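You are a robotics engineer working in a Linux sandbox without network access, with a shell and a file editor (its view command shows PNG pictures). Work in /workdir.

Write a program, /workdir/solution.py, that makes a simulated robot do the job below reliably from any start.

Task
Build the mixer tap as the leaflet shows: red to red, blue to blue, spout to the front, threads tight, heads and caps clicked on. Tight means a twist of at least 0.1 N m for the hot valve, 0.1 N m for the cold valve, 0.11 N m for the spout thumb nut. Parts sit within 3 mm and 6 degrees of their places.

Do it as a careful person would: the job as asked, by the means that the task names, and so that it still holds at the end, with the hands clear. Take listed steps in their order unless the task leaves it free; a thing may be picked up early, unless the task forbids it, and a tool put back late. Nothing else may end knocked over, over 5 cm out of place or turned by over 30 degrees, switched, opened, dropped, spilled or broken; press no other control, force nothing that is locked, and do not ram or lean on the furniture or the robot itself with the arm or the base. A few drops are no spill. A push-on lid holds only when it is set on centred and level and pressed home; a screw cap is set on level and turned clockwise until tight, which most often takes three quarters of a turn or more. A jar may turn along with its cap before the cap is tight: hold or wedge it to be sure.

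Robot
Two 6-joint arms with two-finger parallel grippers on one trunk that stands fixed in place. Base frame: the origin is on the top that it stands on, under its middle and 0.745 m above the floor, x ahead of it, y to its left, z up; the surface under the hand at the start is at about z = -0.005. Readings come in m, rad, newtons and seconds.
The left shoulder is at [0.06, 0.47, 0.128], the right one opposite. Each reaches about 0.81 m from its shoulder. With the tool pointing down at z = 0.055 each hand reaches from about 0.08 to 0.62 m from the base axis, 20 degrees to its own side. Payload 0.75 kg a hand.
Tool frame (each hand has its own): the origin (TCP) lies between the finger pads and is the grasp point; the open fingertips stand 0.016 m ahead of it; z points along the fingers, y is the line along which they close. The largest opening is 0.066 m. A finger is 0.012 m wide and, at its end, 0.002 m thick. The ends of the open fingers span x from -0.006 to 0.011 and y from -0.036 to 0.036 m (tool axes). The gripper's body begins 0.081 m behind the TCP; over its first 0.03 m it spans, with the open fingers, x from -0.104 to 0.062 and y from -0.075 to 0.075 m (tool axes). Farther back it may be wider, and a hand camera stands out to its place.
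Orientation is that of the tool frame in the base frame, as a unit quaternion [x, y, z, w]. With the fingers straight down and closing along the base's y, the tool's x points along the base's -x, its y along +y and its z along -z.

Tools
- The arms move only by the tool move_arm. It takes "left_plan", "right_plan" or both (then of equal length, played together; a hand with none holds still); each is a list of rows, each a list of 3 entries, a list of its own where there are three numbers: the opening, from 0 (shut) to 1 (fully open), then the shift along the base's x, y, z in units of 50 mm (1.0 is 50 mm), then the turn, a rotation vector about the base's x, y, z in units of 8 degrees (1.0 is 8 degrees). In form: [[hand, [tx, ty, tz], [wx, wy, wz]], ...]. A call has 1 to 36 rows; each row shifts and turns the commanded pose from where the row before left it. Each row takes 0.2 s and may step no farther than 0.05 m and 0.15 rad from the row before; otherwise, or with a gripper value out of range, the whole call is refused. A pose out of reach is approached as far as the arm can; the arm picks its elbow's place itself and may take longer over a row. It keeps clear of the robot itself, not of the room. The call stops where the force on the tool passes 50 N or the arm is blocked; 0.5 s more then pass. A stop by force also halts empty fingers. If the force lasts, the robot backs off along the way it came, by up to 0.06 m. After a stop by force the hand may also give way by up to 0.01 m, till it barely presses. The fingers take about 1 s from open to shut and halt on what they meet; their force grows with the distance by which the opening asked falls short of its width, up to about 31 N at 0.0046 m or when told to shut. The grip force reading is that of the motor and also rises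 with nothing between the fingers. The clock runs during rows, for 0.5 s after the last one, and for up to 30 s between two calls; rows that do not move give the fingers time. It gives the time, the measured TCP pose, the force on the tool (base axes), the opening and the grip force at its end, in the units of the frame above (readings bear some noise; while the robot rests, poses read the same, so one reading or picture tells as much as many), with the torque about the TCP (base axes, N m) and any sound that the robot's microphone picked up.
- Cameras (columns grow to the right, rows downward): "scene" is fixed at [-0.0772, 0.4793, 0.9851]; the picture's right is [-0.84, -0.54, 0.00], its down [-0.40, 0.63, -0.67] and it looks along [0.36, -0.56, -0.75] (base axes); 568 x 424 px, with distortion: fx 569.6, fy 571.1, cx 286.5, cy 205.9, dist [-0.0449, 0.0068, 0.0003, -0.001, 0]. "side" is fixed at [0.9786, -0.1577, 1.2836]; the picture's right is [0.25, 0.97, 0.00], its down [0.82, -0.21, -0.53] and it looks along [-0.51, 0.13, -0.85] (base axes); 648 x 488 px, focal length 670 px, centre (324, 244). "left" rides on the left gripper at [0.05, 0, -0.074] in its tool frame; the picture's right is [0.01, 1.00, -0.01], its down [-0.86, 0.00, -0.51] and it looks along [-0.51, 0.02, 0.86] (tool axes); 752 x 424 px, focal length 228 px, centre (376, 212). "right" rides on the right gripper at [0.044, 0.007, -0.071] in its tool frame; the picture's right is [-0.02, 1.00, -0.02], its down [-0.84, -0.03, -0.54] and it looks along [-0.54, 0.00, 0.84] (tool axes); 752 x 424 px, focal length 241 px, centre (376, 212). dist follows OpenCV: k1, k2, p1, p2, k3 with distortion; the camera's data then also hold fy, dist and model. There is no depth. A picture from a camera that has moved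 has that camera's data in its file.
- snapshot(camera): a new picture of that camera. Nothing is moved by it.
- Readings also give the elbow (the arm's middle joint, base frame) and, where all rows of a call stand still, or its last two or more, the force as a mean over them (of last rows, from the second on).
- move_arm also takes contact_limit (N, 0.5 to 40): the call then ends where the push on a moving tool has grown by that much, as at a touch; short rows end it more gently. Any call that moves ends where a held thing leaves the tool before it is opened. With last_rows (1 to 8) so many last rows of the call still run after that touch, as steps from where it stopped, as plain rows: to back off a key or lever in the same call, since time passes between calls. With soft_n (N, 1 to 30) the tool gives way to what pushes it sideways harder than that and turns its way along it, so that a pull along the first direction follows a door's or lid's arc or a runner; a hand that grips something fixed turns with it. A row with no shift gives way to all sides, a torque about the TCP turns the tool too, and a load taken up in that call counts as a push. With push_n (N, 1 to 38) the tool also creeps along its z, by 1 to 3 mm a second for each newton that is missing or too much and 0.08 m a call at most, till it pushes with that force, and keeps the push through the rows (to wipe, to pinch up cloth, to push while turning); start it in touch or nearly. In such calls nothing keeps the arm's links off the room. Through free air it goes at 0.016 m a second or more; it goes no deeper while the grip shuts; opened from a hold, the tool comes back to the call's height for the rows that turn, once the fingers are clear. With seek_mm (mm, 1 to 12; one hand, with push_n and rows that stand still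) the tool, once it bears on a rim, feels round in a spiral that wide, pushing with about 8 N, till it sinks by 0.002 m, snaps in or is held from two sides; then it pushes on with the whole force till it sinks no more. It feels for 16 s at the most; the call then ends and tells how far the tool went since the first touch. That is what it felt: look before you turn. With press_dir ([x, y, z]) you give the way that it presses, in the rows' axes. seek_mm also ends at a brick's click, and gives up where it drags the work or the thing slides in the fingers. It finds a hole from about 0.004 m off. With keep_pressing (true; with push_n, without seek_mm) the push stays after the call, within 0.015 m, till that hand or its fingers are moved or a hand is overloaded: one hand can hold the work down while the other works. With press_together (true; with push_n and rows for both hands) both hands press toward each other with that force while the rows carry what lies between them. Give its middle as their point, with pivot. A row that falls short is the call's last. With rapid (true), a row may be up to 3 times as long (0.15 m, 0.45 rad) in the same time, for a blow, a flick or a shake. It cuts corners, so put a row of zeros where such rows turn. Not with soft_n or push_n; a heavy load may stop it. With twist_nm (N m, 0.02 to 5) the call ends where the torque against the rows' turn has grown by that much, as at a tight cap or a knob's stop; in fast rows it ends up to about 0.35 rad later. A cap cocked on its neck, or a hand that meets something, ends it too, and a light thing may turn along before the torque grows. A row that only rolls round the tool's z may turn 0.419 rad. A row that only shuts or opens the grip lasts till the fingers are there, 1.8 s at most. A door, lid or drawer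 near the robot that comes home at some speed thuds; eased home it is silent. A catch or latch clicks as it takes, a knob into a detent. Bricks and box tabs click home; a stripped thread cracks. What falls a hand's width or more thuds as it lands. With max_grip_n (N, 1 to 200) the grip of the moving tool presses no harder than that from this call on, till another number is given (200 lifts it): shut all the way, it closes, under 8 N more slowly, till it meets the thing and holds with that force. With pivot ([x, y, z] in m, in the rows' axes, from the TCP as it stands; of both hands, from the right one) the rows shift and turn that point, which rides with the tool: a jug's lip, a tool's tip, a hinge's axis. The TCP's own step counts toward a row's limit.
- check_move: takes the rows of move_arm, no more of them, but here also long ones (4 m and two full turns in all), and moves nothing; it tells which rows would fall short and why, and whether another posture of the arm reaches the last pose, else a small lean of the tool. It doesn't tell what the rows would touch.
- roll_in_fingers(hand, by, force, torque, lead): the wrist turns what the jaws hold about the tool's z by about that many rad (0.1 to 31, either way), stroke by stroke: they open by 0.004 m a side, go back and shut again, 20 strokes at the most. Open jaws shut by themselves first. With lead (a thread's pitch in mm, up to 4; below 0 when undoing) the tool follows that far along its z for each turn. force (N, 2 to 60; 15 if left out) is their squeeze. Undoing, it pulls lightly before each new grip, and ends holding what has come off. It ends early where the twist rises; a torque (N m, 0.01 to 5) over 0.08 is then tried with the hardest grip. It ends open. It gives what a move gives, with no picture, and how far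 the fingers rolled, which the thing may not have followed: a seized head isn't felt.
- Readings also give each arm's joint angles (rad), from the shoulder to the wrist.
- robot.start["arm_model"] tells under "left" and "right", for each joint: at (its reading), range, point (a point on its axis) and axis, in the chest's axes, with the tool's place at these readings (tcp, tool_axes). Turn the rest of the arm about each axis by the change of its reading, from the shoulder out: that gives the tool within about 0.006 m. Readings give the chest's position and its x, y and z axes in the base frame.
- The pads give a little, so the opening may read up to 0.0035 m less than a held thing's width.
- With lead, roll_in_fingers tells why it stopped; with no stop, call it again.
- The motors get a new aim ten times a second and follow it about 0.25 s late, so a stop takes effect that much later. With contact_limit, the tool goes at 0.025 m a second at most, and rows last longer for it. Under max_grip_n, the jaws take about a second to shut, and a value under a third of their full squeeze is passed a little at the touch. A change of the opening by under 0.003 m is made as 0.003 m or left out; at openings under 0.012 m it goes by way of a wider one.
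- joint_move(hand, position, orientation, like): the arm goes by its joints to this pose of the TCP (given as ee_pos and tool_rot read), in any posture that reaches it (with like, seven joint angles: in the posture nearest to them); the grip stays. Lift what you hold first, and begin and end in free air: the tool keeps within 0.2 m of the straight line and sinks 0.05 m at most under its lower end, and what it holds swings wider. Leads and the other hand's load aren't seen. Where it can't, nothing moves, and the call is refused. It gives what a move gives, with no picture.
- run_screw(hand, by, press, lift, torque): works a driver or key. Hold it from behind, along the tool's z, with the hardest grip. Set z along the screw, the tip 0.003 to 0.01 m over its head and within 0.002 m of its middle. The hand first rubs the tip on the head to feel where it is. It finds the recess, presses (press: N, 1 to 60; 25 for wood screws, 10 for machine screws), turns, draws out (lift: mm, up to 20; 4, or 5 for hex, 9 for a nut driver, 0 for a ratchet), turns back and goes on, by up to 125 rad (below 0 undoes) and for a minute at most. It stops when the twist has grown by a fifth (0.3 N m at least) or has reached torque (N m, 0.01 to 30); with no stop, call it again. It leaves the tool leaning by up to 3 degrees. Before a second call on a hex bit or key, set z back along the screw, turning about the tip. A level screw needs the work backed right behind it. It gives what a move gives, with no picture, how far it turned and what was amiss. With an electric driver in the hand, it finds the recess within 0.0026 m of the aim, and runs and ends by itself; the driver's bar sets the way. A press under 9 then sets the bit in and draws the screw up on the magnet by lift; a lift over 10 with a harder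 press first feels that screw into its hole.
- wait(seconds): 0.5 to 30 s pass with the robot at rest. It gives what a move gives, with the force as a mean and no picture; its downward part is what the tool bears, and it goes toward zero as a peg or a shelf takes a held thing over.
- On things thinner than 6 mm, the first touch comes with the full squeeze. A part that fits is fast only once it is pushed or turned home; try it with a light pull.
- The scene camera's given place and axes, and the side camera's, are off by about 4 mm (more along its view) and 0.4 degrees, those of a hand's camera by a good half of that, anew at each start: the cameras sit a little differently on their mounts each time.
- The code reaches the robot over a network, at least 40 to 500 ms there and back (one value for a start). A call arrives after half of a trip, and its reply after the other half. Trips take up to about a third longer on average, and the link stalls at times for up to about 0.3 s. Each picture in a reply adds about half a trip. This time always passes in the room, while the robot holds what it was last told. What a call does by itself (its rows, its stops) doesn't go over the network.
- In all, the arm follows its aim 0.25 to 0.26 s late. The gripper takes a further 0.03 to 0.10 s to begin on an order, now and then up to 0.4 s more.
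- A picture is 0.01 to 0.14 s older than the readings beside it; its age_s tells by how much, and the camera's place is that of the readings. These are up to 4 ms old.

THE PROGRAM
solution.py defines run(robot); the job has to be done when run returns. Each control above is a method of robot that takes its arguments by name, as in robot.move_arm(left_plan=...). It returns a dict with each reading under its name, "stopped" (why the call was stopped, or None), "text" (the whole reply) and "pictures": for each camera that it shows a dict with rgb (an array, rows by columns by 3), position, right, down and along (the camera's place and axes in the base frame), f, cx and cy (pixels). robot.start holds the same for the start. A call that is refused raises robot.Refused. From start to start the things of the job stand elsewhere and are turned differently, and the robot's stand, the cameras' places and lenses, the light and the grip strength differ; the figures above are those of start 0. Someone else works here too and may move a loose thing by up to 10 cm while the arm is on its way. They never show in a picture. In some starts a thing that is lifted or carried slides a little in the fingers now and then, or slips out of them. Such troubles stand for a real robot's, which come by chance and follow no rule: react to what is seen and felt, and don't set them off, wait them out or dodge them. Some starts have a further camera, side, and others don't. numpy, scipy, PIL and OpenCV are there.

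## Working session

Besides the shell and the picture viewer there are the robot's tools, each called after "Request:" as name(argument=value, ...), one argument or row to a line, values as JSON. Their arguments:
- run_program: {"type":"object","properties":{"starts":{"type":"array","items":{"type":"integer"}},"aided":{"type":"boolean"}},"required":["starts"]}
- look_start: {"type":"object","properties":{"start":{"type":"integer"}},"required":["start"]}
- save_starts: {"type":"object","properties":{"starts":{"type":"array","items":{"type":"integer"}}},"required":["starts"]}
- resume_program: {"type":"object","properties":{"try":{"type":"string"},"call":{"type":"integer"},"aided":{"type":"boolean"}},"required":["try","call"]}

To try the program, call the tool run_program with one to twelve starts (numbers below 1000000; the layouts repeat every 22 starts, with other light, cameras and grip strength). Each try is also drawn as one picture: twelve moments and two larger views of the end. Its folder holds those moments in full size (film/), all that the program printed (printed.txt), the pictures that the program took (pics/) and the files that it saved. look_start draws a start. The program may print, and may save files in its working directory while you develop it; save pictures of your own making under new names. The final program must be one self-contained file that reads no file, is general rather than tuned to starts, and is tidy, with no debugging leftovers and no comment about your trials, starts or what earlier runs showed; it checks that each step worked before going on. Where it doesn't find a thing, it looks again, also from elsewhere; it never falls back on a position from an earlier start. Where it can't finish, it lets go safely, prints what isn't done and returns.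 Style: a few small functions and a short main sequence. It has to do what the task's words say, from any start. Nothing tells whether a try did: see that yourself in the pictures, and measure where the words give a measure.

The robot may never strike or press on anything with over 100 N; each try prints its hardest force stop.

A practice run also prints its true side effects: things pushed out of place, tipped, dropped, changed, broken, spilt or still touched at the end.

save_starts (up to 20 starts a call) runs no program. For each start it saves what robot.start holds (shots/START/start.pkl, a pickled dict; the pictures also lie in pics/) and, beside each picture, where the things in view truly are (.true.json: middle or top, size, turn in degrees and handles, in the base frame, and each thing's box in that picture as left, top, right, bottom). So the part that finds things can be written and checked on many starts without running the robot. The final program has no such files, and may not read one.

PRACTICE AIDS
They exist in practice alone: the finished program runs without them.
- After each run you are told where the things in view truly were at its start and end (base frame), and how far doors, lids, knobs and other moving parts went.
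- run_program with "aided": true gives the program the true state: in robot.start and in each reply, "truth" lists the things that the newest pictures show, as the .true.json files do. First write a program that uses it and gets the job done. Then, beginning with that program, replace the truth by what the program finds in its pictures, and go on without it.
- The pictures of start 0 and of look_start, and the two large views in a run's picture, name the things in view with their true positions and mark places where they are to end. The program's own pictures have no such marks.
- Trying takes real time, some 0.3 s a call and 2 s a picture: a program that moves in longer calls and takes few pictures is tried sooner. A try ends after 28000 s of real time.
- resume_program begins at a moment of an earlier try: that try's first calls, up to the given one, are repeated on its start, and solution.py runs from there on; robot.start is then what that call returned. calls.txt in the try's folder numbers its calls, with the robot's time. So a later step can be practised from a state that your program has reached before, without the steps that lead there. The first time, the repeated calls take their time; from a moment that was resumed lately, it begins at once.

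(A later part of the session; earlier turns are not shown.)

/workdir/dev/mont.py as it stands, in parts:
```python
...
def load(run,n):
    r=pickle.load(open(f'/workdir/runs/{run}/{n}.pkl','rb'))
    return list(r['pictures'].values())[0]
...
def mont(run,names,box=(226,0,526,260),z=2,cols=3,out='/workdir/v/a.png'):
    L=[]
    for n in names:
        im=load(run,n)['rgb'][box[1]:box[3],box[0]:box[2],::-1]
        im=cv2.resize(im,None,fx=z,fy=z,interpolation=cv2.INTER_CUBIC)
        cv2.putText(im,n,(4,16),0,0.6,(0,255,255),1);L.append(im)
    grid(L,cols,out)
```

View /workdir/v/a.png

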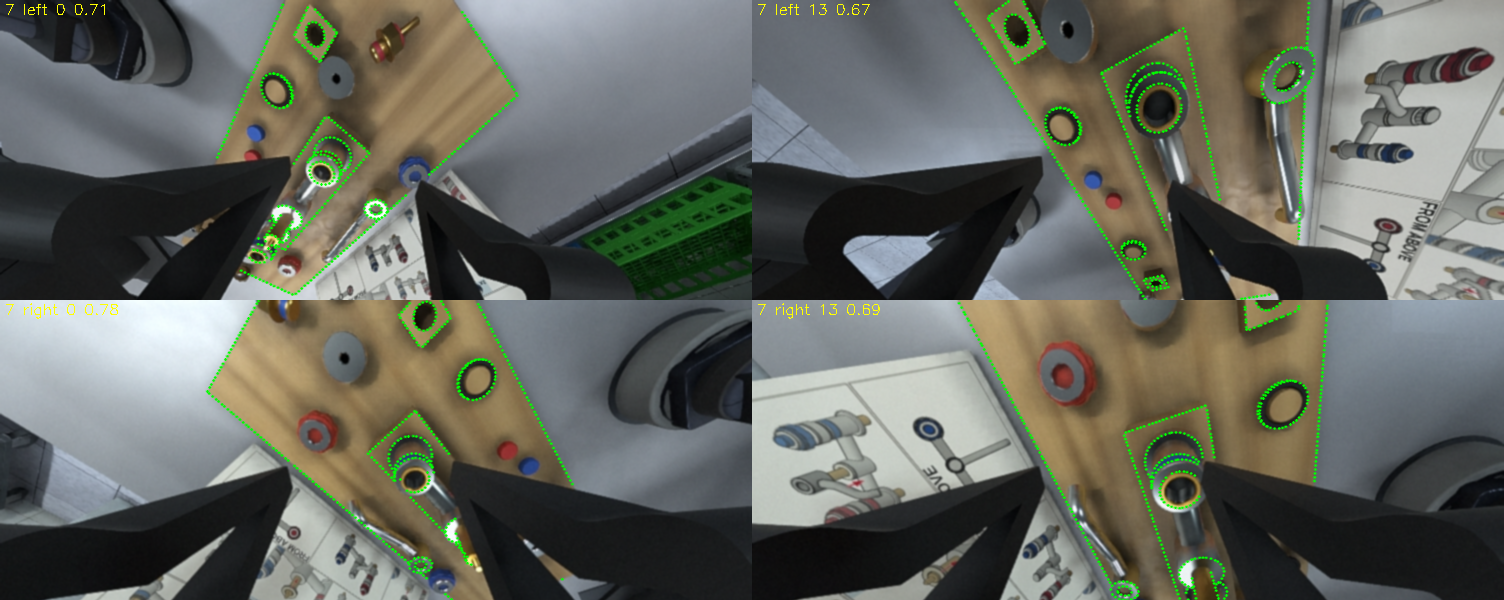

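```bash
cd /workdir && ls -la . src dev runs | head -120 && cat src/10_geometry.py src/20_shapes.py src/30_view.py
```

```text
.:
total 44
drwxr-xr-x  9 agent agent 4096 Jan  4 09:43 .
drwxr-xr-x 22 root  root  4096 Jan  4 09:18 ..
drwxr-xr-x  2 agent agent 4096 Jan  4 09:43 dev
drwxr-xr-x  2 agent agent 4096 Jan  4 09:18 pics
drwxr-xr-x 13 agent agent 4096 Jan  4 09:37 runs
drwxr-xr-x 32 agent agent 4096 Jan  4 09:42 shots
-rw-r--r--  1 agent agent 5106 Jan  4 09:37 solution.py
drwxr-xr-x  2 agent agent 4096 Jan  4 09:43 src
drwxr-xr-x  3 agent agent 4096 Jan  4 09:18 start0
drwxr-xr-x  2 agent agent 4096 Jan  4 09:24 v

dev:
total 65972
drwxr-xr-x 2 agent agent     4096 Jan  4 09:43 .
drwxr-xr-x 9 agent agent     4096 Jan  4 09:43 ..
-rw-r--r-- 1 agent agent  1150005 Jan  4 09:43 c1.pkl
-rw-r--r-- 1 agent agent     2645 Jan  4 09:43 c1.py
-rw-r--r-- 1 agent agent     1521 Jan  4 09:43 d1.py
-rw-r--r-- 1 agent agent      780 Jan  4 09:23 e1.py
-rw-r--r-- 1 agent agent     1463 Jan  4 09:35 e2.py
-rw-r--r-- 1 agent agent     1543 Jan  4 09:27 e3.py
-rw-r--r-- 1 agent agent     1270 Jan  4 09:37 e4.py
-rw-r--r-- 1 agent agent      690 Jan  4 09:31 k1.py
-rw-r--r-- 1 agent agent     1267 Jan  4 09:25 kin.py
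-rw-r--r-- 1 agent agent     1600 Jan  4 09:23 lib0.py
-rw-r--r-- 1 agent agent      969 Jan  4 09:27 lib1.py
-rw-r--r-- 1 agent agent     2433 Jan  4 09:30 m1.py
-rw-r--r-- 1 agent agent 66332671 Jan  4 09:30 m2.pkl
-rw-r--r-- 1 agent agent     2814 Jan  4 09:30 m2.py
-rw-r--r-- 1 agent agent     3634 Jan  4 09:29 meas.py
-rw-r--r-- 1 agent agent      641 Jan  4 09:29 mont.py
-rw-r--r-- 1 agent agent     1282 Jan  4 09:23 tab.py

runs:
total 52
drwxr-xr-x 13 agent agent 4096 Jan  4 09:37 .
drwxr-xr-x  9 agent agent 4096 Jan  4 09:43 ..
drwxr-xr-x  4 agent agent 4096 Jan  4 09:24 003_start0
drwxr-xr-x  4 agent agent 4096 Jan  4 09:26 004_start0
drwxr-xr-x  4 agent agent 4096 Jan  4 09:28 005_start0
drwxr-xr-x  4 agent agent 4096 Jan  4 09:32 006_start0
drwxr-xr-x  4 agent agent 4096 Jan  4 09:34 007_start0
drwxr-xr-x  4 agent agent 4096 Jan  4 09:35 008_start0
drwxr-xr-x  4 agent agent 4096 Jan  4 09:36 009_start0
drwxr-xr-x  4 agent agent 4096 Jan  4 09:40 010_start0
drwxr-xr-x  4 agent agent 4096 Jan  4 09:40 010_start21
drwxr-xr-x  4 agent agent 4096 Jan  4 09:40 010_start3
drwxr-xr-x  4 agent agent 4096 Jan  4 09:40 010_start7

src:
total 28
drwxr-xr-x 2 agent agent 4096 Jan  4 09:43 .
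drwxr-xr-x 9 agent agent 4096 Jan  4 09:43 ..
-rw-r--r-- 1 agent agent 1374 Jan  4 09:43 10_geometry.py
-rw-r--r-- 1 agent agent 4452 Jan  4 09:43 20_shapes.py
-rw-r--r-- 1 agent agent 5829 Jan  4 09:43 30_view.py
"""Builds the mixer tap in the leaflet's order.

Lengths are in mm. The work is planned in the board's frame (origin on its top, x away from the
robot) at the kit's nominal size; every hand picture ties the soft arms to that frame anew.
"""
from dataclasses import dataclass, field
from itertools import product

import cv2
import numpy as np
from numpy.linalg import inv, norm
from scipy.spatial.transform import Rotation

DEG = np.pi / 180
X, Y, Z = np.eye(3)


class Trouble(Exception):
    """A step did not work."""


# ---------------------------------------------------------------- poses

def pose(place=(0, 0, 0), turn=(0, 0, 0)):
    T = np.eye(4)
    T[:3, :3] = cv2.Rodrigues(np.array(turn, float))[0]
    T[:3, 3] = place
    return T


def spin(axis, angle):
    return pose(turn=axis * angle)


def apply(T, points):
    return points @ np.swapaxes(T[..., :3, :3], -1, -2) + T[..., None, :3, 3]


def twist(T):
    return np.r_[T[:3, 3], Rotation.from_matrix(T[:3, :3]).as_rotvec()]


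def slopes(function, x):
    """How the pose function(x) shifts and turns in its own frame with each entry of x."""
    back = inv(function(x))
    return np.array([twist(back @ function(x + step)) for step in np.eye(len(x)) * 1e-5]).T / 1e-5


def lean(T):
    return np.arccos(np.clip(T[2, 2], -1, 1))


def wrap(angle):
    return (angle + np.pi) % (2 * np.pi) - np.pi


# ---------------------------------------------------------------- shapes

# How the log of red, green and blue differs between the inside and the outside of an edge.
ANY, WARM, COOL = (0, 0, 0), (1, 0, -1), (-1, 0, 1)
RED, BLUE, GOLD, DARK = (0.8, -0.8, 0), (-0.6, 0, 0.6), (0, 1.2, -1.2), (-0.2, -0.2, -0.2)


@dataclass
class Shape:
    solids: list                                # cylinders: radius, foot, top, cue of the outline or None
    rims: list                                  # circles: radius, height, cue[, inside lies below (1) or above (-1)]
    boxes: list = field(default_factory=list)   # half length, half width, foot, top, cue of the top's edge or None


def port_shape(colour):
    return Shape([(25, 34, 40.5, None), (19, 40, 94.3, None), (19.15, 78.6, 90, colour), (13.7, 94, 97.2, None)],
                 [(24.8, 40.6, ANY), (19.15, 78.6, colour, -1), (19.15, 90, colour, 1), (13.7, 97.1, GOLD)])


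def head_shape(colour):
    return Shape([(23, 0, 20, None), (18, 20, 32, None)], [(18, 32, ANY), (8.2, 32, colour)])


def cap_shape(colour):
    return Shape([(11, 4, 14, colour)], [(10, 15, colour)])


def valve_shape(colour):
    return Shape([(9.2, 0, 14, None), (9.3, 3, 8.5, colour), (16.5, 14, 17, GOLD), (13.5, 17, 31, GOLD),
                  (11.5, 31, 34, colour), (3.8, 34, 60, GOLD)],
                 [(9.3, 3, colour, -1), (9.3, 8.5, colour, 1), (11.5, 34, colour, 1), (16.5, 14, ANY), (3.8, 60, GOLD, 1)])


BOARD = Shape([], [], [(135, 300, -12, 0, WARM), (35, 125, 0, 34, ANY), (10, 90, 56, 80, None)])
BLOCK = Shape([], [(10.3, 18.2, DARK)], [(17, 17, 0, 18.2, ANY)])
POST = Shape([(19.5, 48, 89.6, None), (8.4, 89.6, 134, GOLD), (3, 134, 146, None)],
             [(19.4, 89.6, ANY), (8.4, 134, ANY)])
SEAL = Shape([(18.8, 0, 4, None)], [(18.8, 4, DARK), (18.8, 0, DARK)])
BEARING = Shape([(19.1, 0, 5, None)], [(19.1, 5, ANY), (9.9, 5, ANY)])
SHROUD = Shape([(21.5, 0, 22, None)], [(21.5, 22, ANY), (4.7, 22, ANY)])
NUT = Shape([(16.5, 0, 14, None), (14.5, 14, 18, None)], [(14, 18, ANY)])
SPOUT = Shape([(18.2, 0, 39, None)], [(18.2, 39, ANY), (9.3, 39, ANY)])


def contour(shape, eye):
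    """Rows of point, step along the edge, way to the outside and cue, in the shape's frame."""
    rows = []

    def add(points, steps, outside, cue):
        rows.append(np.hstack(np.broadcast_arrays(points, steps, outside, np.array(cue, float))))

    def line(a, b, outside, cue):
        count = int(norm(b - a) / 1.5) + 1
        add(a + (np.arange(count)[:, None] + 0.5) / count * (b - a), (b - a) / count, outside, cue)

    ring = np.exp(2j * np.pi * np.arange(90) / 90)
    out = np.c_[ring.real, ring.imag, np.zeros(90)]
    for radius, height, cue, *side in shape.rims:
        add(out * radius + Z * height, np.cross(Z, out) * radius * np.pi / 45, Z * side[0] if side else out, cue)
    for (radius, foot, top, cue), side in product(shape.solids, (-1, 1)):
        if cue and norm(eye[:2]) > radius:
            angle = np.arctan2(eye[1], eye[0]) + side * np.arccos(radius / norm(eye[:2]))
            way = X * np.cos(angle) + Y * np.sin(angle)
            line(way * radius + Z * foot, way * radius + Z * top, way, cue)
    for (x, y, _, top, cue), side in product(shape.boxes, (-1, 1)):
        if cue:
            line(np.array([side * x, -y, top]), np.array([side * x, y, top]), side * X, cue)
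            line(np.array([-x, side * y, top]), np.array([x, side * y, top]), side * Y, cue)
    return np.vstack(rows)


def hidden(points, eye, bodies):
    """Which points lie behind one of the bodies (pairs of shape and pose)."""
    behind = np.zeros(len(points), bool)
    for shape, T in bodies:
        start = apply(inv(T), points)
        ray = apply(inv(T), eye) - start + 1e-9
        nearest = -(start[:, :2] * ray[:, :2]).sum(1) / (ray[:, :2] ** 2).sum(1)
        for radius, foot, top, _ in shape.solids:
            first, last = np.sort(np.clip((np.array([[foot + 0.2], [top - 0.2]]) - start[:, 2]) / ray[:, 2], 0, 1), 0)
            passing = start[:, :2] + np.clip(nearest, first, last)[:, None] * ray[:, :2]
            behind |= (last > first) & (norm(passing, axis=1) < radius - 0.3)
        for x, y, foot, top, _ in shape.boxes:
            corners = np.array([[[0.3 - x, 0.3 - y, foot]], [[x - 0.3, y - 0.3, top - 0.3]]])
            first, last = np.sort((corners - start) / ray, 0)
            behind |= last.min(1).clip(0, 1) > first.max(1).clip(0, 1)
    return behind


# ---------------------------------------------------------------- pictures

def camera_pose(picture):
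    axes = np.array([picture[name] for name in ("right", "down", "along")]).T
    return pose(np.array(picture["position"]) * 1000, Rotation.from_matrix(axes).as_rotvec())


class View:
    """A picture with its camera's pose in the board's frame."""

    def __init__(self, picture, T):
        self.T = T
        self.focal = np.array([picture["f"], picture.get("fy", picture["f"])])
        self.centre = np.array([picture["cx"], picture["cy"]]) - 0.5
        self.bend = picture.get("dist", (0, 0))
        self.rgb = cv2.GaussianBlur(picture["rgb"].astype(np.float32), (0, 0), 0.8)
        self.log = cv2.GaussianBlur(np.log(self.rgb + 24), (0, 0), 0.8)
        self.du, self.dv = (cv2.Sobel(self.log, -1, k, 1 - k) / 8 for k in (1, 0))
        self.clear = np.pad(np.ones(np.array(self.rgb.shape[:2]) - 6, np.uint8), 3)

    def pixels(self, local):
        flat = local[..., :2] / np.maximum(local[..., 2:], 1)
        r2 = np.minimum((flat ** 2).sum(-1, keepdims=True), 1)
        return np.clip(flat * (1 + self.bend[0] * r2 + self.bend[1] * r2 ** 2) * self.focal + self.centre, -9e3, 9e3)

    def at(self, image, uv):
        u, v = np.moveaxis(np.rint(uv).astype(int), -1, 0)
        return image[v.clip(0, image.shape[0] - 1), u.clip(0, image.shape[1] - 1)]

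    def project(self, edges, T):
        """Pixels, outward normals and lengths of the edges of a thing at pose (or poses) T."""
        T = inv(self.T) @ T
        uv, ahead, outside = (self.pixels(apply(T, edges[:, :3] + step)) for step in (0, edges[:, 3:6], edges[:, 6:9]))
        length = norm(ahead - uv, axis=-1) + 1e-9
        normal = (ahead - uv)[..., ::-1] * (1, -1) / length[..., None]
        return uv, normal * np.sign((normal * (outside - uv)).sum(-1, keepdims=True)), length

    def edges(self, bodies, others=(), frame=np.eye(4), spacing=3):
        """The bodies' edges that show, about `spacing` pixels apart, in the given frame."""
        rows, eye = [], self.T[:3, 3]
        for shape, T in bodies:
            local, M = contour(shape, apply(inv(T), eye)[0]), inv(frame) @ T
            rows.append(np.c_[apply(M, local[:, :3]), local[:, 3:6] @ M[:3, :3].T, local[:, 6:9] @ M[:3, :3].T, local[:, 9:]])
        rows = np.vstack(rows)
        uv, _, length = self.project(rows, frame)
        rows = rows[(self.at(self.clear, uv) > 0) & (np.diff(np.cumsum(length) // spacing, prepend=0) > 0)]
        return rows[~hidden(apply(frame, rows[:, :3]), eye, [*bodies, *others])]

    def scores(self, edges, poses):
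        """For each pose, how well the picture bears out the edges: about 0 for not at all, at most 1."""
        result, cue = [], edges[:, 9:].astype(np.float32)
        for batch in np.array_split(np.asarray(poses), len(poses) * len(edges) // 200000 + 1):
            uv, normal, _ = self.project(edges, batch)
            du, dv, nu, nv = self.at(self.du, uv), self.at(self.dv, uv), normal[..., :1], normal[..., 1:]
            across, along = du * nu + dv * nv, ((du * nv - dv * nu) ** 2).sum(-1)
            power = (across ** 2).sum(-1)
            agree = np.where(cue.any(1), np.tanh(-(across * cue).sum(-1) / 0.02), 1)
            score = np.maximum(power - 3 * along, 0) / (power + 0.001) * agree * self.at(self.clear, uv)
            result.append(score.sum(-1) / max(len(edges), 12))
        return np.concatenate(result)

    def match(self, edges, T, reach):
        """The nearest strong edge across each modelled one: pixel, normal and weight."""
        uv, normal, _ = self.project(edges, T)
        offsets = np.arange(-reach - 1.5, reach + 1.6, 0.5)
        spots = (uv[:, None] + offsets[:, None] * normal[:, None]).astype(np.float32)
        rgb = cv2.remap(self.rgb, spots, None, cv2.INTER_CUBIC, borderMode=cv2.BORDER_REPLICATE).clip(0) + 24
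        step = norm(rgb[:, 4:-1] - rgb[:, 2:-3], axis=2), norm(rgb[:, 3:-2] - rgb[:, 1:-4], axis=2)
        before, here, after = step[1][:, :-1], step[0][:, :-1], step[0][:, 1:]
        change, cue = np.log(rgb[:, :-6] / rgb[:, 6:]), edges[:, None, 9:]
        agree = np.where(cue.any(2), np.tanh((change * cue).sum(2) / 0.06).clip(0), 1)
        strength = np.tanh((norm(change, axis=2) - 0.05) / 0.25).clip(0) * agree * ((here > before) & (here >= after))
        best = np.arange(len(uv)), (strength * here ** 0.25 * np.exp(-(offsets[3:-3] / reach) ** 2)).argmax(1)
        shift = offsets[3:-3] + 0.25 * ((after - before) / (2 * here - before - after + 1e-6)).clip(-1, 1)
        return uv + shift[best][:, None] * normal, normal, strength[best]

    def fit(self, edges, T, expected, spread, reaches=(5, 4, 3, 2, 2)):
        """Pulls the pose T onto the picture: pose, what the picture tells of it, and the share of edges found."""
        points, stiffness = edges[:, :3], inv(spread)
        if len(points) < 8:
            return T, np.zeros((6, 6)), 0.0
        moves = np.array([np.broadcast_to(a, points.shape) for a in np.eye(3)] + [np.cross(a, points) for a in np.eye(3)])
        for reach in reaches:
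            found, normal, strength = self.match(edges, T, reach)
            uv = self.pixels(apply(inv(self.T) @ T, points))
            J = ((self.pixels(apply(inv(self.T) @ T, points + 1e-4 * moves)) - uv) * normal).sum(2).T / 1e-4
            gap, strayed, change = ((found - uv) * normal).sum(1), twist(inv(expected) @ T), np.zeros(6)
            for _ in range(4):
                close = 1 / (1 + ((gap - J @ change) * 3 / reach) ** 2)
                weighted = J.T * strength * close * 0.5
                change = np.linalg.solve(weighted @ J + stiffness, weighted @ gap - stiffness @ strayed)
            T = T @ pose(change[:3], change[3:])
        return T, weighted @ J, np.mean(np.minimum(3 * strength, 1) * close)
```

```bash
cd /workdir && cat dev/d1.py dev/c1.py dev/tab.py dev/mont.py && cat solution.py
```

```text
import sys,pickle,glob,json,time
for f in sorted(glob.glob('/workdir/src/[123]*.py')): exec(compile(open(f).read(),f,'exec'))
from mont import grid
np.set_printoptions(precision=2,suppress=True,linewidth=200)
def draw(v,sets,z=2,box=None,text=''):
    im=cv2.resize(v.rgb[:,:,::-1].clip(0,255).astype(np.uint8),None,fx=z,fy=z,interpolation=cv2.INTER_CUBIC)
    for (e,T),col in zip(sets,[(0,255,0),(255,0,255),(255,255,0),(0,255,255)]*9):
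        for u,w in (v.project(e,T)[0]+.5)*z-.5: cv2.circle(im,(int(u*8),int(w*8)),6,col,-1,cv2.LINE_AA,3)
    if box: im=np.pad(im,((400,400),(400,400),(0,0)))[400+box[1]*z:400+box[3]*z,400+box[0]*z:400+box[2]*z].copy()
    cv2.putText(im,text,(4,14),0,0.5,(0,255,255),1)
    return im
SHP={'valve seal':(SEAL,8),'valve shroud':(SHROUD,0),'spout bearing':(BEARING,8),'hot tap head':(head_shape(RED),0),'cold tap head':(head_shape(BLUE),0),'hot index cap':(cap_shape(RED),0),'cold index cap':(cap_shape(BLUE),0)}
FIX=[(BOARD,pose()),(POST,pose()),(port_shape(RED),pose(Y*90)),(port_shape(BLUE),pose(-Y*90)),(BLOCK,pose((-90,180,0))),(BLOCK,pose((-90,-180,0)))]
def true_board(truth):
    b=[t for t in truth if t['name']=='mixer body'][0];s=b['size'][0]/.2335
    return np.array([b['centre'][0]*1e3,b['centre'][1]*1e3,b['centre'][2]*1e3-75*s,(b['yaw']+90)*DEG,s])
def to_board(b,T):
    M=inv(pose(b[:3],Z*b[3]))@T;M[:3,3]/=b[4];return M
def fk(h,q):
    T=pose((60,470*h,128),Z*q[0])@spin(Y,q[1])@pose((60,0,300),Y*q[2])@pose(Z*300,Z*q[3])@spin(Y,q[4])@pose(Z*200,Z*q[5]);return T
from d1 import *
# first pass: camera poses with a generous filter
out={}
for st in (0,3,7,21):
  run=f'../runs/010_start{st}/';S=pickle.load(open(run+'start.pkl','rb'));b0=true_board(S['truth'])
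  bodies=FIX+[(SEAL,pose((-100,y,8))) for y in (-100,100)]+[(BEARING,pose((-50,-262,8))),(SPOUT,pose((100,64,0)))]
  oth=[(SHP[t['name']][0],pose(to_board(b0,pose(np.array(t['centre'])*1e3))[:3,3]*(1,1,0))) for t in S['truth'] if t['name'] in SHP and SHP[t['name']][1]==0]
  L=[]
  for h,sg in (('left',1),('right',-1)):
    x=np.zeros(5+6+6+3);P=np.diag(np.r_[2,2,2,.01,.005,[.01,.01,.015,.04,.05,.04],[2.5]*3,[.005]*3,[.02]*3]**2)
    for k in range(40):
        try: r=pickle.load(open(run+f'{h}{k}.pkl','rb'))
        except: break
        pic=r['pictures'][h];C=camera_pose(pic);q=np.array(r['state'][h+'_joint angles'])[[0,1,3,4,5,6]]*[-sg,1,1,-sg,1,-sg]
        if k==0: mount=inv(pose(np.array(r['state'][h+'_ee_pos'])*1e3,Rotation.from_quat(r['state'][h+'_tool_rot']).as_rotvec()))@C
        for it in range(3): q=q+np.linalg.lstsq(slopes(lambda q:fk(sg,q)@mount,q),twist(inv(fk(sg,q)@mount)@C),rcond=None)[0]
        T=fk(sg,q);Jq=slopes(lambda q:fk(sg,q)@pose((-20,0,-120)),q);g=-(T[:3,:3]@Jq[:3])[2]
        def cam(y): return to_board(b0+y[:5],fk(sg,q+y[5:11]+y[20:26]+np.r_[0,y[17]*g[1]/500,y[18]*g[2]/300,0,y[19]*g[4]/80,0])@mount@pose(y[11:14],y[14:17]))
        y=np.r_[x,np.zeros(6)];Q=np.zeros((26,26));Q[:20,:20]=P;Q[20:,20:]=np.diag(np.array([.003,.003,.003,.01,.01,.01])**2)
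        v=View(pic,cam(y));dark=(v.rgb.max(2)<62).astype(np.uint8);dark[:130]=0
        v.clear*=1-cv2.dilate(cv2.morphologyEx(dark,cv2.MORPH_OPEN,np.ones((9,9))),np.ones((9,9)))
        J=-slopes(cam,y);Sg=J@Q@J.T;T0=v.T
        e=v.edges(bodies,oth,T0,5);t=time.time()
        rng=min(8*DEG,3*np.sqrt(Sg[3,3]+Sg[4,4]));G=np.arange(-rng,rng,.5*DEG)
        Ts=np.array([T0@pose(turn=(a,b,c)) for a in G for b in G for c in ((-.05,-.025,0,.025,.05) if k<2 else (0,))])
        sc=v.scores(e[::2],Ts);T1=Ts[sc.argmax()]
        v.T=T0@inv(T1)@T0;e=v.edges(bodies,oth,T0,4);v.T=T0
        T1,H,qual=v.fit(e,T1,T0,Sg,(8,6,5,4,3,2,2))
        d=twist(inv(T0)@T1);y=y+Q@J.T@np.linalg.solve(Sg,d);Q=Q-Q@J.T@H@inv(np.eye(6)+Sg@H)@J@Q
        if qual>.5: x=y[:20];P=Q[:20,:20]
        Tc=T0@inv(T1)@T0
        out.setdefault((st,sg),[]).append((q,Tc,H,qual,mount,b0,r['state']))
        if k<2 or qual<.65: print(st,h,k,len(e),'score %.2f qual %.2f'%(sc.max(),qual),d[:3],d[3:]/DEG,'%.1fs'%(time.time()-t))
        if k in (0,13): L.append(draw(v,[(e,T1)],1,(0,0,752,300),f'{st} {h} {k} {qual:.2f}'))
  if st==7: grid(L,2)
pickle.dump(out,open('c1.pkl','wb'))
import pickle,json,numpy as np,cv2,glob
def truth(i):
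    out=[]
    for f in glob.glob(f'/workdir/shots/{i}/pics/*.true.json'):
        for th in json.load(open(f))['things']:
            if not any(o['name']==th['name'] and o['centre']==th['centre'] for o in out): out.append(th)
    return out
if __name__=='__main__':
  rows={}
  for i in range(22):
    T=truth(i)
    b=[t for t in T if t['name']=='mixer body']
    if not b: print(i,'nobody'); continue
    b=b[0]
    s=b['size'][0]/0.239
    bd=[t for t in T if t['name']=='mixer tap board']
    print(i,b['centre'],b['yaw'],b['size'],b['foot_top_z'],[(t['size'],t['foot_top_z']) for t in bd],[(t['centre'],t['yaw']) for t in T if 'leaf' in t['name']])
    a=np.radians(b['yaw']+90);R=np.array([[np.cos(a),np.sin(a)],[-np.sin(a),np.cos(a)]])
    for t in T:
        p=R@(np.array(t['centre'][:2])-b['centre'][:2])/s
        if 'valve' in t['name'].split()[-1]: rows.setdefault(t['name']+' abs',[]).append(f"{i}:({t['centre'][0]*1e3:.0f},{t['centre'][1]*1e3:.0f},t{t['tilt']})")
        rows.setdefault(t['name'],[]).append(f"({p[0]*1e3:.0f},{p[1]*1e3:.0f}"+(f",t{t['tilt']}" if t['tilt'] else '')+(f",y{t['yaw']-b['yaw']-90:.0f}" if 'swivel' in t['name'] else '')+")")
  for k,v in sorted(rows.items()): print(k,' '.join(v))
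import pickle,cv2,numpy as np,sys
def load(run,n):
    r=pickle.load(open(f'/workdir/runs/{run}/{n}.pkl','rb'))
    return list(r['pictures'].values())[0]
def grid(L,cols,out='/workdir/v/a.png'):
    L=L+[L[0]*0]*(-len(L)%cols)
    cv2.imwrite(out,np.vstack([np.hstack(L[j:j+cols]) for j in range(0,len(L),cols)]))
def mont(run,names,box=(226,0,526,260),z=2,cols=3,out='/workdir/v/a.png'):
    L=[]
    for n in names:
        im=load(run,n)['rgb'][box[1]:box[3],box[0]:box[2],::-1]
        im=cv2.resize(im,None,fx=z,fy=z,interpolation=cv2.INTER_CUBIC)
        cv2.putText(im,n,(4,16),0,0.6,(0,255,255),1);L.append(im)
    grid(L,cols,out)
import numpy as np, cv2, pickle, time
from scipy.spatial.transform import Rotation as Rot
DOWN = np.diag([-1.0, 1.0, -1.0])
def rv(v): return Rot.from_rotvec(v).as_matrix()
def Rz(a): return rv([0,0,np.radians(a)])
def Ry(a): return rv([0,np.radians(a),0])
def Rx(a): return rv([np.radians(a),0,0])
np.set_printoptions(precision=4,suppress=True,linewidth=200)
class Arm:
    def __init__(s,robot,h):
        s.r=robot;s.h=h;s.last=robot.start;s.g=1.0;s.n=0
    @property
    def p(s): return np.array(s.last[s.h+'_ee_pos'])
    @property
    def R(s): return Rot.from_quat(s.last[s.h+'_tool_rot']).as_matrix()
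    def show(s,tag=''):
        l=s.last;h=s.h
        print(tag,h,'t',l['time_s'],'p',s.p,'rot',np.degrees(Rot.from_matrix(s.R@DOWN).as_rotvec()).round(1),'F',l[h+'_wrist_force'],'T',l[h+'_ft_torque'],'o',l[h+'_opening'],l[h+'_gripper_force'],'q',l[h+'_joint angles'],l['stopped'])
    def rel(s,d=(0,0,0),w=(0,0,0),g=None,step=0.04,hold=0,n=1,**k):
        if g is not None: s.g=g
        d=np.array(d,float);w=np.array(w,float)
        n=int(max(n,np.ceil(np.linalg.norm(d)/step),np.ceil(np.linalg.norm(w)/0.14)))
        rows=[[s.g,list(d/n/0.05),list(np.degrees(w)/n/8)]]*n+[[s.g,[0,0,0],[0,0,0]]]*hold
        s.last=s.r.move_arm(**{s.h+'_plan':rows},**k)
        return s.last
    def go(s,p,R=None,**k):
        R=s.R if R is None else R
        s.rel(np.array(p)-s.p,Rot.from_matrix(R@s.R.T).as_rotvec(),**k)
        s.show('go %s'%np.array(p))
    def snap(s,name,cam=None):
        r=s.r.snapshot(camera=cam or s.h)
        pickle.dump(r,open(name+'.pkl','wb'))
        return r
import numpy as np
from scipy.spatial.transform import Rotation as Rot
import cv2
def rv(v): return cv2.Rodrigues(np.asarray(v,float))[0]
def vr(R): return Rot.from_matrix(R).as_rotvec()
IDX=[0,1,3,4,5,6]
class Kin:
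    def __init__(s,start,h):
        m=start['arm_model'][h]
        c=np.array(start['chest position']).round(3)
        s.at=np.array(m['at'])[IDX];s.pt=np.array(m['point'])[IDX]+c;s.ax=np.array(m['axis'])[IDX]
        s.ax/=np.linalg.norm(s.ax,axis=1)[:,None]
        s.rng=np.array(m['range'])[IDX]
        s.p0=np.array(m['tcp'])+c;s.R0=Rot.from_matrix(np.array(m['tool_axes']).T).as_matrix()
    def fk(s,q,jac=False):
        R=np.eye(3);t=np.zeros(3);A=[];P=[]
        for a,p,d in zip(s.ax,s.pt,q-s.at):
            A.append(R@a);P.append(R@p+t)
            r=rv(a*d);t=t+R@(p-r@p);R=R@r
        p=R@s.p0+t;R=R@s.R0
        if jac:
            A=np.array(A);return p,R,np.vstack([np.cross(A,p-np.array(P)).T,A.T])
        return p,R
    def ik(s,p,R,q):
        q=np.array(q,float)
        for i in range(40):
            p1,R1,J=s.fk(q,True)
            e=np.r_[p-p1,vr(R@R1.T)]
            if np.abs(e).max()<1e-6: break
            d=np.linalg.solve(J.T@J+1e-6*np.eye(6),J.T@e)
            q+=d*min(1,0.4/np.abs(d).max())
        return q
SH={'left':np.array([0.06,0.47,0.128]),'right':np.array([0.06,-0.47,0.128])}
class Arm2(Arm):
    def __init__(s,robot,h):
        Arm.__init__(s,robot,h);s.K=Kin(robot.start,h);s.cp,s.cR=s.p,s.R
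    def to(s,p,R=None,**k):
        R=s.cR if R is None else R;p=np.array(p,float)
        s.rel(p-s.cp,vr(R@s.cR.T),**k);s.cp,s.cR=p,R
        s.show('to %s'%p)
    def radial(s,p,tilt=0,yaw=0):
        d=np.array(p)-SH[s.h]
        return Rz(np.degrees(np.arctan2(d[1],d[0]))+yaw)@Ry(-tilt)@DOWN
    def snap(s,name,cam=None):
        r=s.r.snapshot(camera=cam or s.h)
        r['state']={k:v for k,v in s.last.items() if k!='pictures'}
        pickle.dump(r,open(name+'.pkl','wb'))
        return r
    def view(s,name,t,dist,tilt=0,yaw=0,via=0.22):
        R=s.radial(t,tilt,yaw)
        p=np.array(t)-R@np.array([0.012,0,dist])
        if via:
            s.to([*s.cp[:2],max(via,s.cp[2])]);s.to([*p[:2],max(via,p[2])],R)
        s.to(p,R,hold=1)
        s.snap(name)
def run(robot):
    pickle.dump(robot.start,open('start.pkl','wb'))
    body=[t for t in robot.start['truth'] if t['name']=='mixer body'][0]
    c=np.array(body['centre'])*[1,1,0];rng=np.random.default_rng(1)
    arms={h:Arm2(robot,h) for h in ('left','right')}
    def jm(a,p,R):
        q=a.K.ik(np.array(p),R,a.K.ik(np.array(p),a.radial(p),a.K.at))
        a.last=robot.joint_move(hand=a.h,position=list(p),orientation=list(Rot.from_matrix(R).as_quat()),like=list(np.insert(q,2,0)))
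    for h,sg in (('left',1),('right',-1)): jm(arms[h],[.3,sg*.45,.28],DOWN)
    arms['left'].snap('scene','scene')
    for h,sg in (('left',1),('right',-1)):
        a=arms[h];k=0
        for i in range(15):
            t=c+[rng.uniform(-.04,.04),sg*rng.uniform(0,.18),.05]
            tilt=0 if i<9 else rng.uniform(15,55);yaw=0 if i<3 else rng.uniform(-1,1)*(150 if i<9 else 45)
            if i==0: t=c+[0,sg*.16,.05]
            R=a.radial(t,tilt,yaw);p=t-R@[0,0,.2 if i==0 else .13];p[2]=max(p[2],.19)
            for j in range(2):
                try:
                    jm(a,p+j*rng.uniform(-1,1,3)*[.02,.02,.005],rv(j*rng.uniform(-.04,.04,3))@R);a.rel(hold=1);a.snap(f'{h}{k}');k+=1
                except robot.Refused as e: print(h,i,e)
        jm(a,[.3,sg*.45,.28],DOWN)
```

View /workdir/start0/pics/000_scene.png

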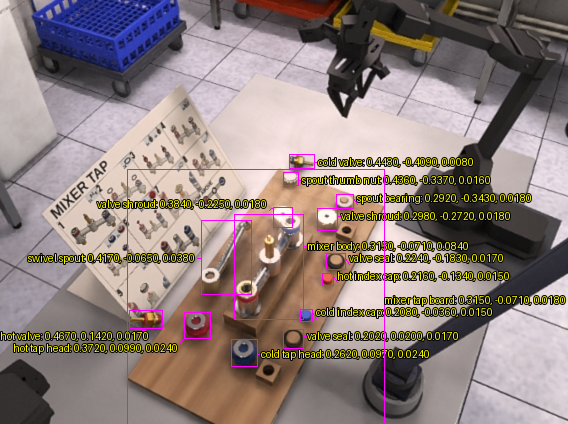

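```bash
cd /workdir/dev && ls ../runs/005_start0/ && python -c "
from mont import *
mont('005_start0',['valve','valve2','valve_side','lvalve','nut','cap'],box=(256,20,496,220),z=3,cols=3,out='/workdir/v/a.png')
mont('005_start0',['lhead','lhead2','shroud','seal_side','bearing_side','lspout'],box=(256,20,496,220),z=3,cols=3,out='/workdir/v/b.png')
"; python -c "
import json
d=json.load(open('/workdir/shots/0/pics/000_scene.true.json'))
print(d.keys())
for t in d['things']: print(t)
"
```

```text
bearing.pkl
bearing_side.pkl
calls.txt
cap.pkl
film
film.png
lhead.pkl
lhead2.pkl
lport_hi.pkl
lport_top.pkl
lspout.pkl
lvalve.pkl
nut.pkl
pics
port_30.pkl
port_hi.pkl
port_mid.pkl
port_side.pkl
port_top.pkl
post_side.pkl
post_top.pkl
printed.txt
seal.pkl
seal_side.pkl
shroud.pkl
solution.py
spout.pkl
start.pkl
valve.pkl
valve2.pkl
valve_side.pkl
dict_keys(['time_s', 'things'])
{'name': 'valve seal', 'centre': [0.202, 0.02, 0.017], 'size': [0.039, 0.039, 0.004], 'yaw': 78.0, 'tilt': 0, 'foot_top_z': [0.015, 0.019], 'box': [283, 329, 303, 348]}
{'name': 'valve shroud', 'centre': [0.384, -0.225, 0.018], 'size': [0.044, 0.044, 0.023], 'yaw': 87.0, 'tilt': 0, 'foot_top_z': [0.007, 0.03], 'box': [273, 207, 292, 227]}
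{'name': 'valve seal', 'centre': [0.224, -0.183, 0.017], 'size': [0.039, 0.039, 0.004], 'yaw': 91.0, 'tilt': 0, 'foot_top_z': [0.015, 0.019], 'box': [326, 253, 345, 269]}
{'name': 'valve shroud', 'centre': [0.298, -0.272, 0.018], 'size': [0.044, 0.044, 0.023], 'yaw': 48.0, 'tilt': 0, 'foot_top_z': [0.007, 0.03], 'box': [317, 208, 337, 230]}
{'name': 'spout bearing', 'centre': [0.292, -0.343, 0.018], 'size': [0.039, 0.039, 0.005], 'yaw': -91.0, 'tilt': 0, 'foot_top_z': [0.015, 0.021], 'box': [336, 194, 353, 208]}
{'name': 'swivel spout', 'centre': [0.417, -0.065, 0.038], 'size': [0.037, 0.179, 0.067], 'yaw': 6.0, 'tilt': 2, 'foot_top_z': [0.001, 0.076], 'box': [201, 220, 251, 294]}
{'name': 'hot valve', 'centre': [0.467, 0.142, 0.017], 'size': [0.034, 0.034, 0.061], 'yaw': 30.0, 'tilt': 62, 'foot_top_z': [-0.015, 0.049], 'box': [129, 310, 162, 328]}
{'name': 'hot tap head', 'centre': [0.372, 0.099, 0.024], 'size': [0.049, 0.049, 0.033], 'yaw': -82.0, 'tilt': 0, 'foot_top_z': [0.007, 0.04], 'box': [184, 312, 210, 338]}
{'name': 'hot index cap', 'centre': [0.216, -0.134, 0.015], 'size': [0.023, 0.023, 0.015], 'yaw': 103.0, 'tilt': 0, 'foot_top_z': [0.007, 0.023], 'box': [322, 273, 333, 285]}
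{'name': 'cold valve', 'centre': [0.448, -0.409, 0.008], 'size': [0.034, 0.034, 0.061], 'yaw': -82.0, 'tilt': 105, 'foot_top_z': [-0.022, 0.038], 'box': [289, 154, 314, 168]}
{'name': 'cold tap head', 'centre': [0.262, 0.097, 0.024], 'size': [0.049, 0.049, 0.033], 'yaw': 21.0, 'tilt': 0, 'foot_top_z': [0.007, 0.04], 'box': [231, 339, 257, 366]}
{'name': 'cold index cap', 'centre': [0.208, -0.036, 0.015], 'size': [0.023, 0.023, 0.015], 'yaw': 125.0, 'tilt': 0, 'foot_top_z': [0.007, 0.023], 'box': [300, 309, 312, 321]}
{'name': 'spout thumb nut', 'centre': [0.436, -0.337, 0.016], 'size': [0.035, 0.035, 0.018], 'yaw': 59.0, 'tilt': 0, 'foot_top_z': [0.007, 0.026], 'box': [283, 172, 298, 185]}
{'name': 'mixer body', 'centre': [0.315, -0.071, 0.084], 'size': [0.239, 0.055, 0.145], 'yaw': -84.0, 'tilt': 0, 'foot_top_z': [0.011, 0.157], 'box': [234, 214, 303, 319]}
{'name': 'mixer tap board', 'centre': [0.315, -0.071, 0.018], 'size': [0.614, 0.276, 0.047], 'yaw': -84.0, 'tilt': 0, 'foot_top_z': [-0.005, 0.042], 'box': [127, 169, 384, 429]}
```

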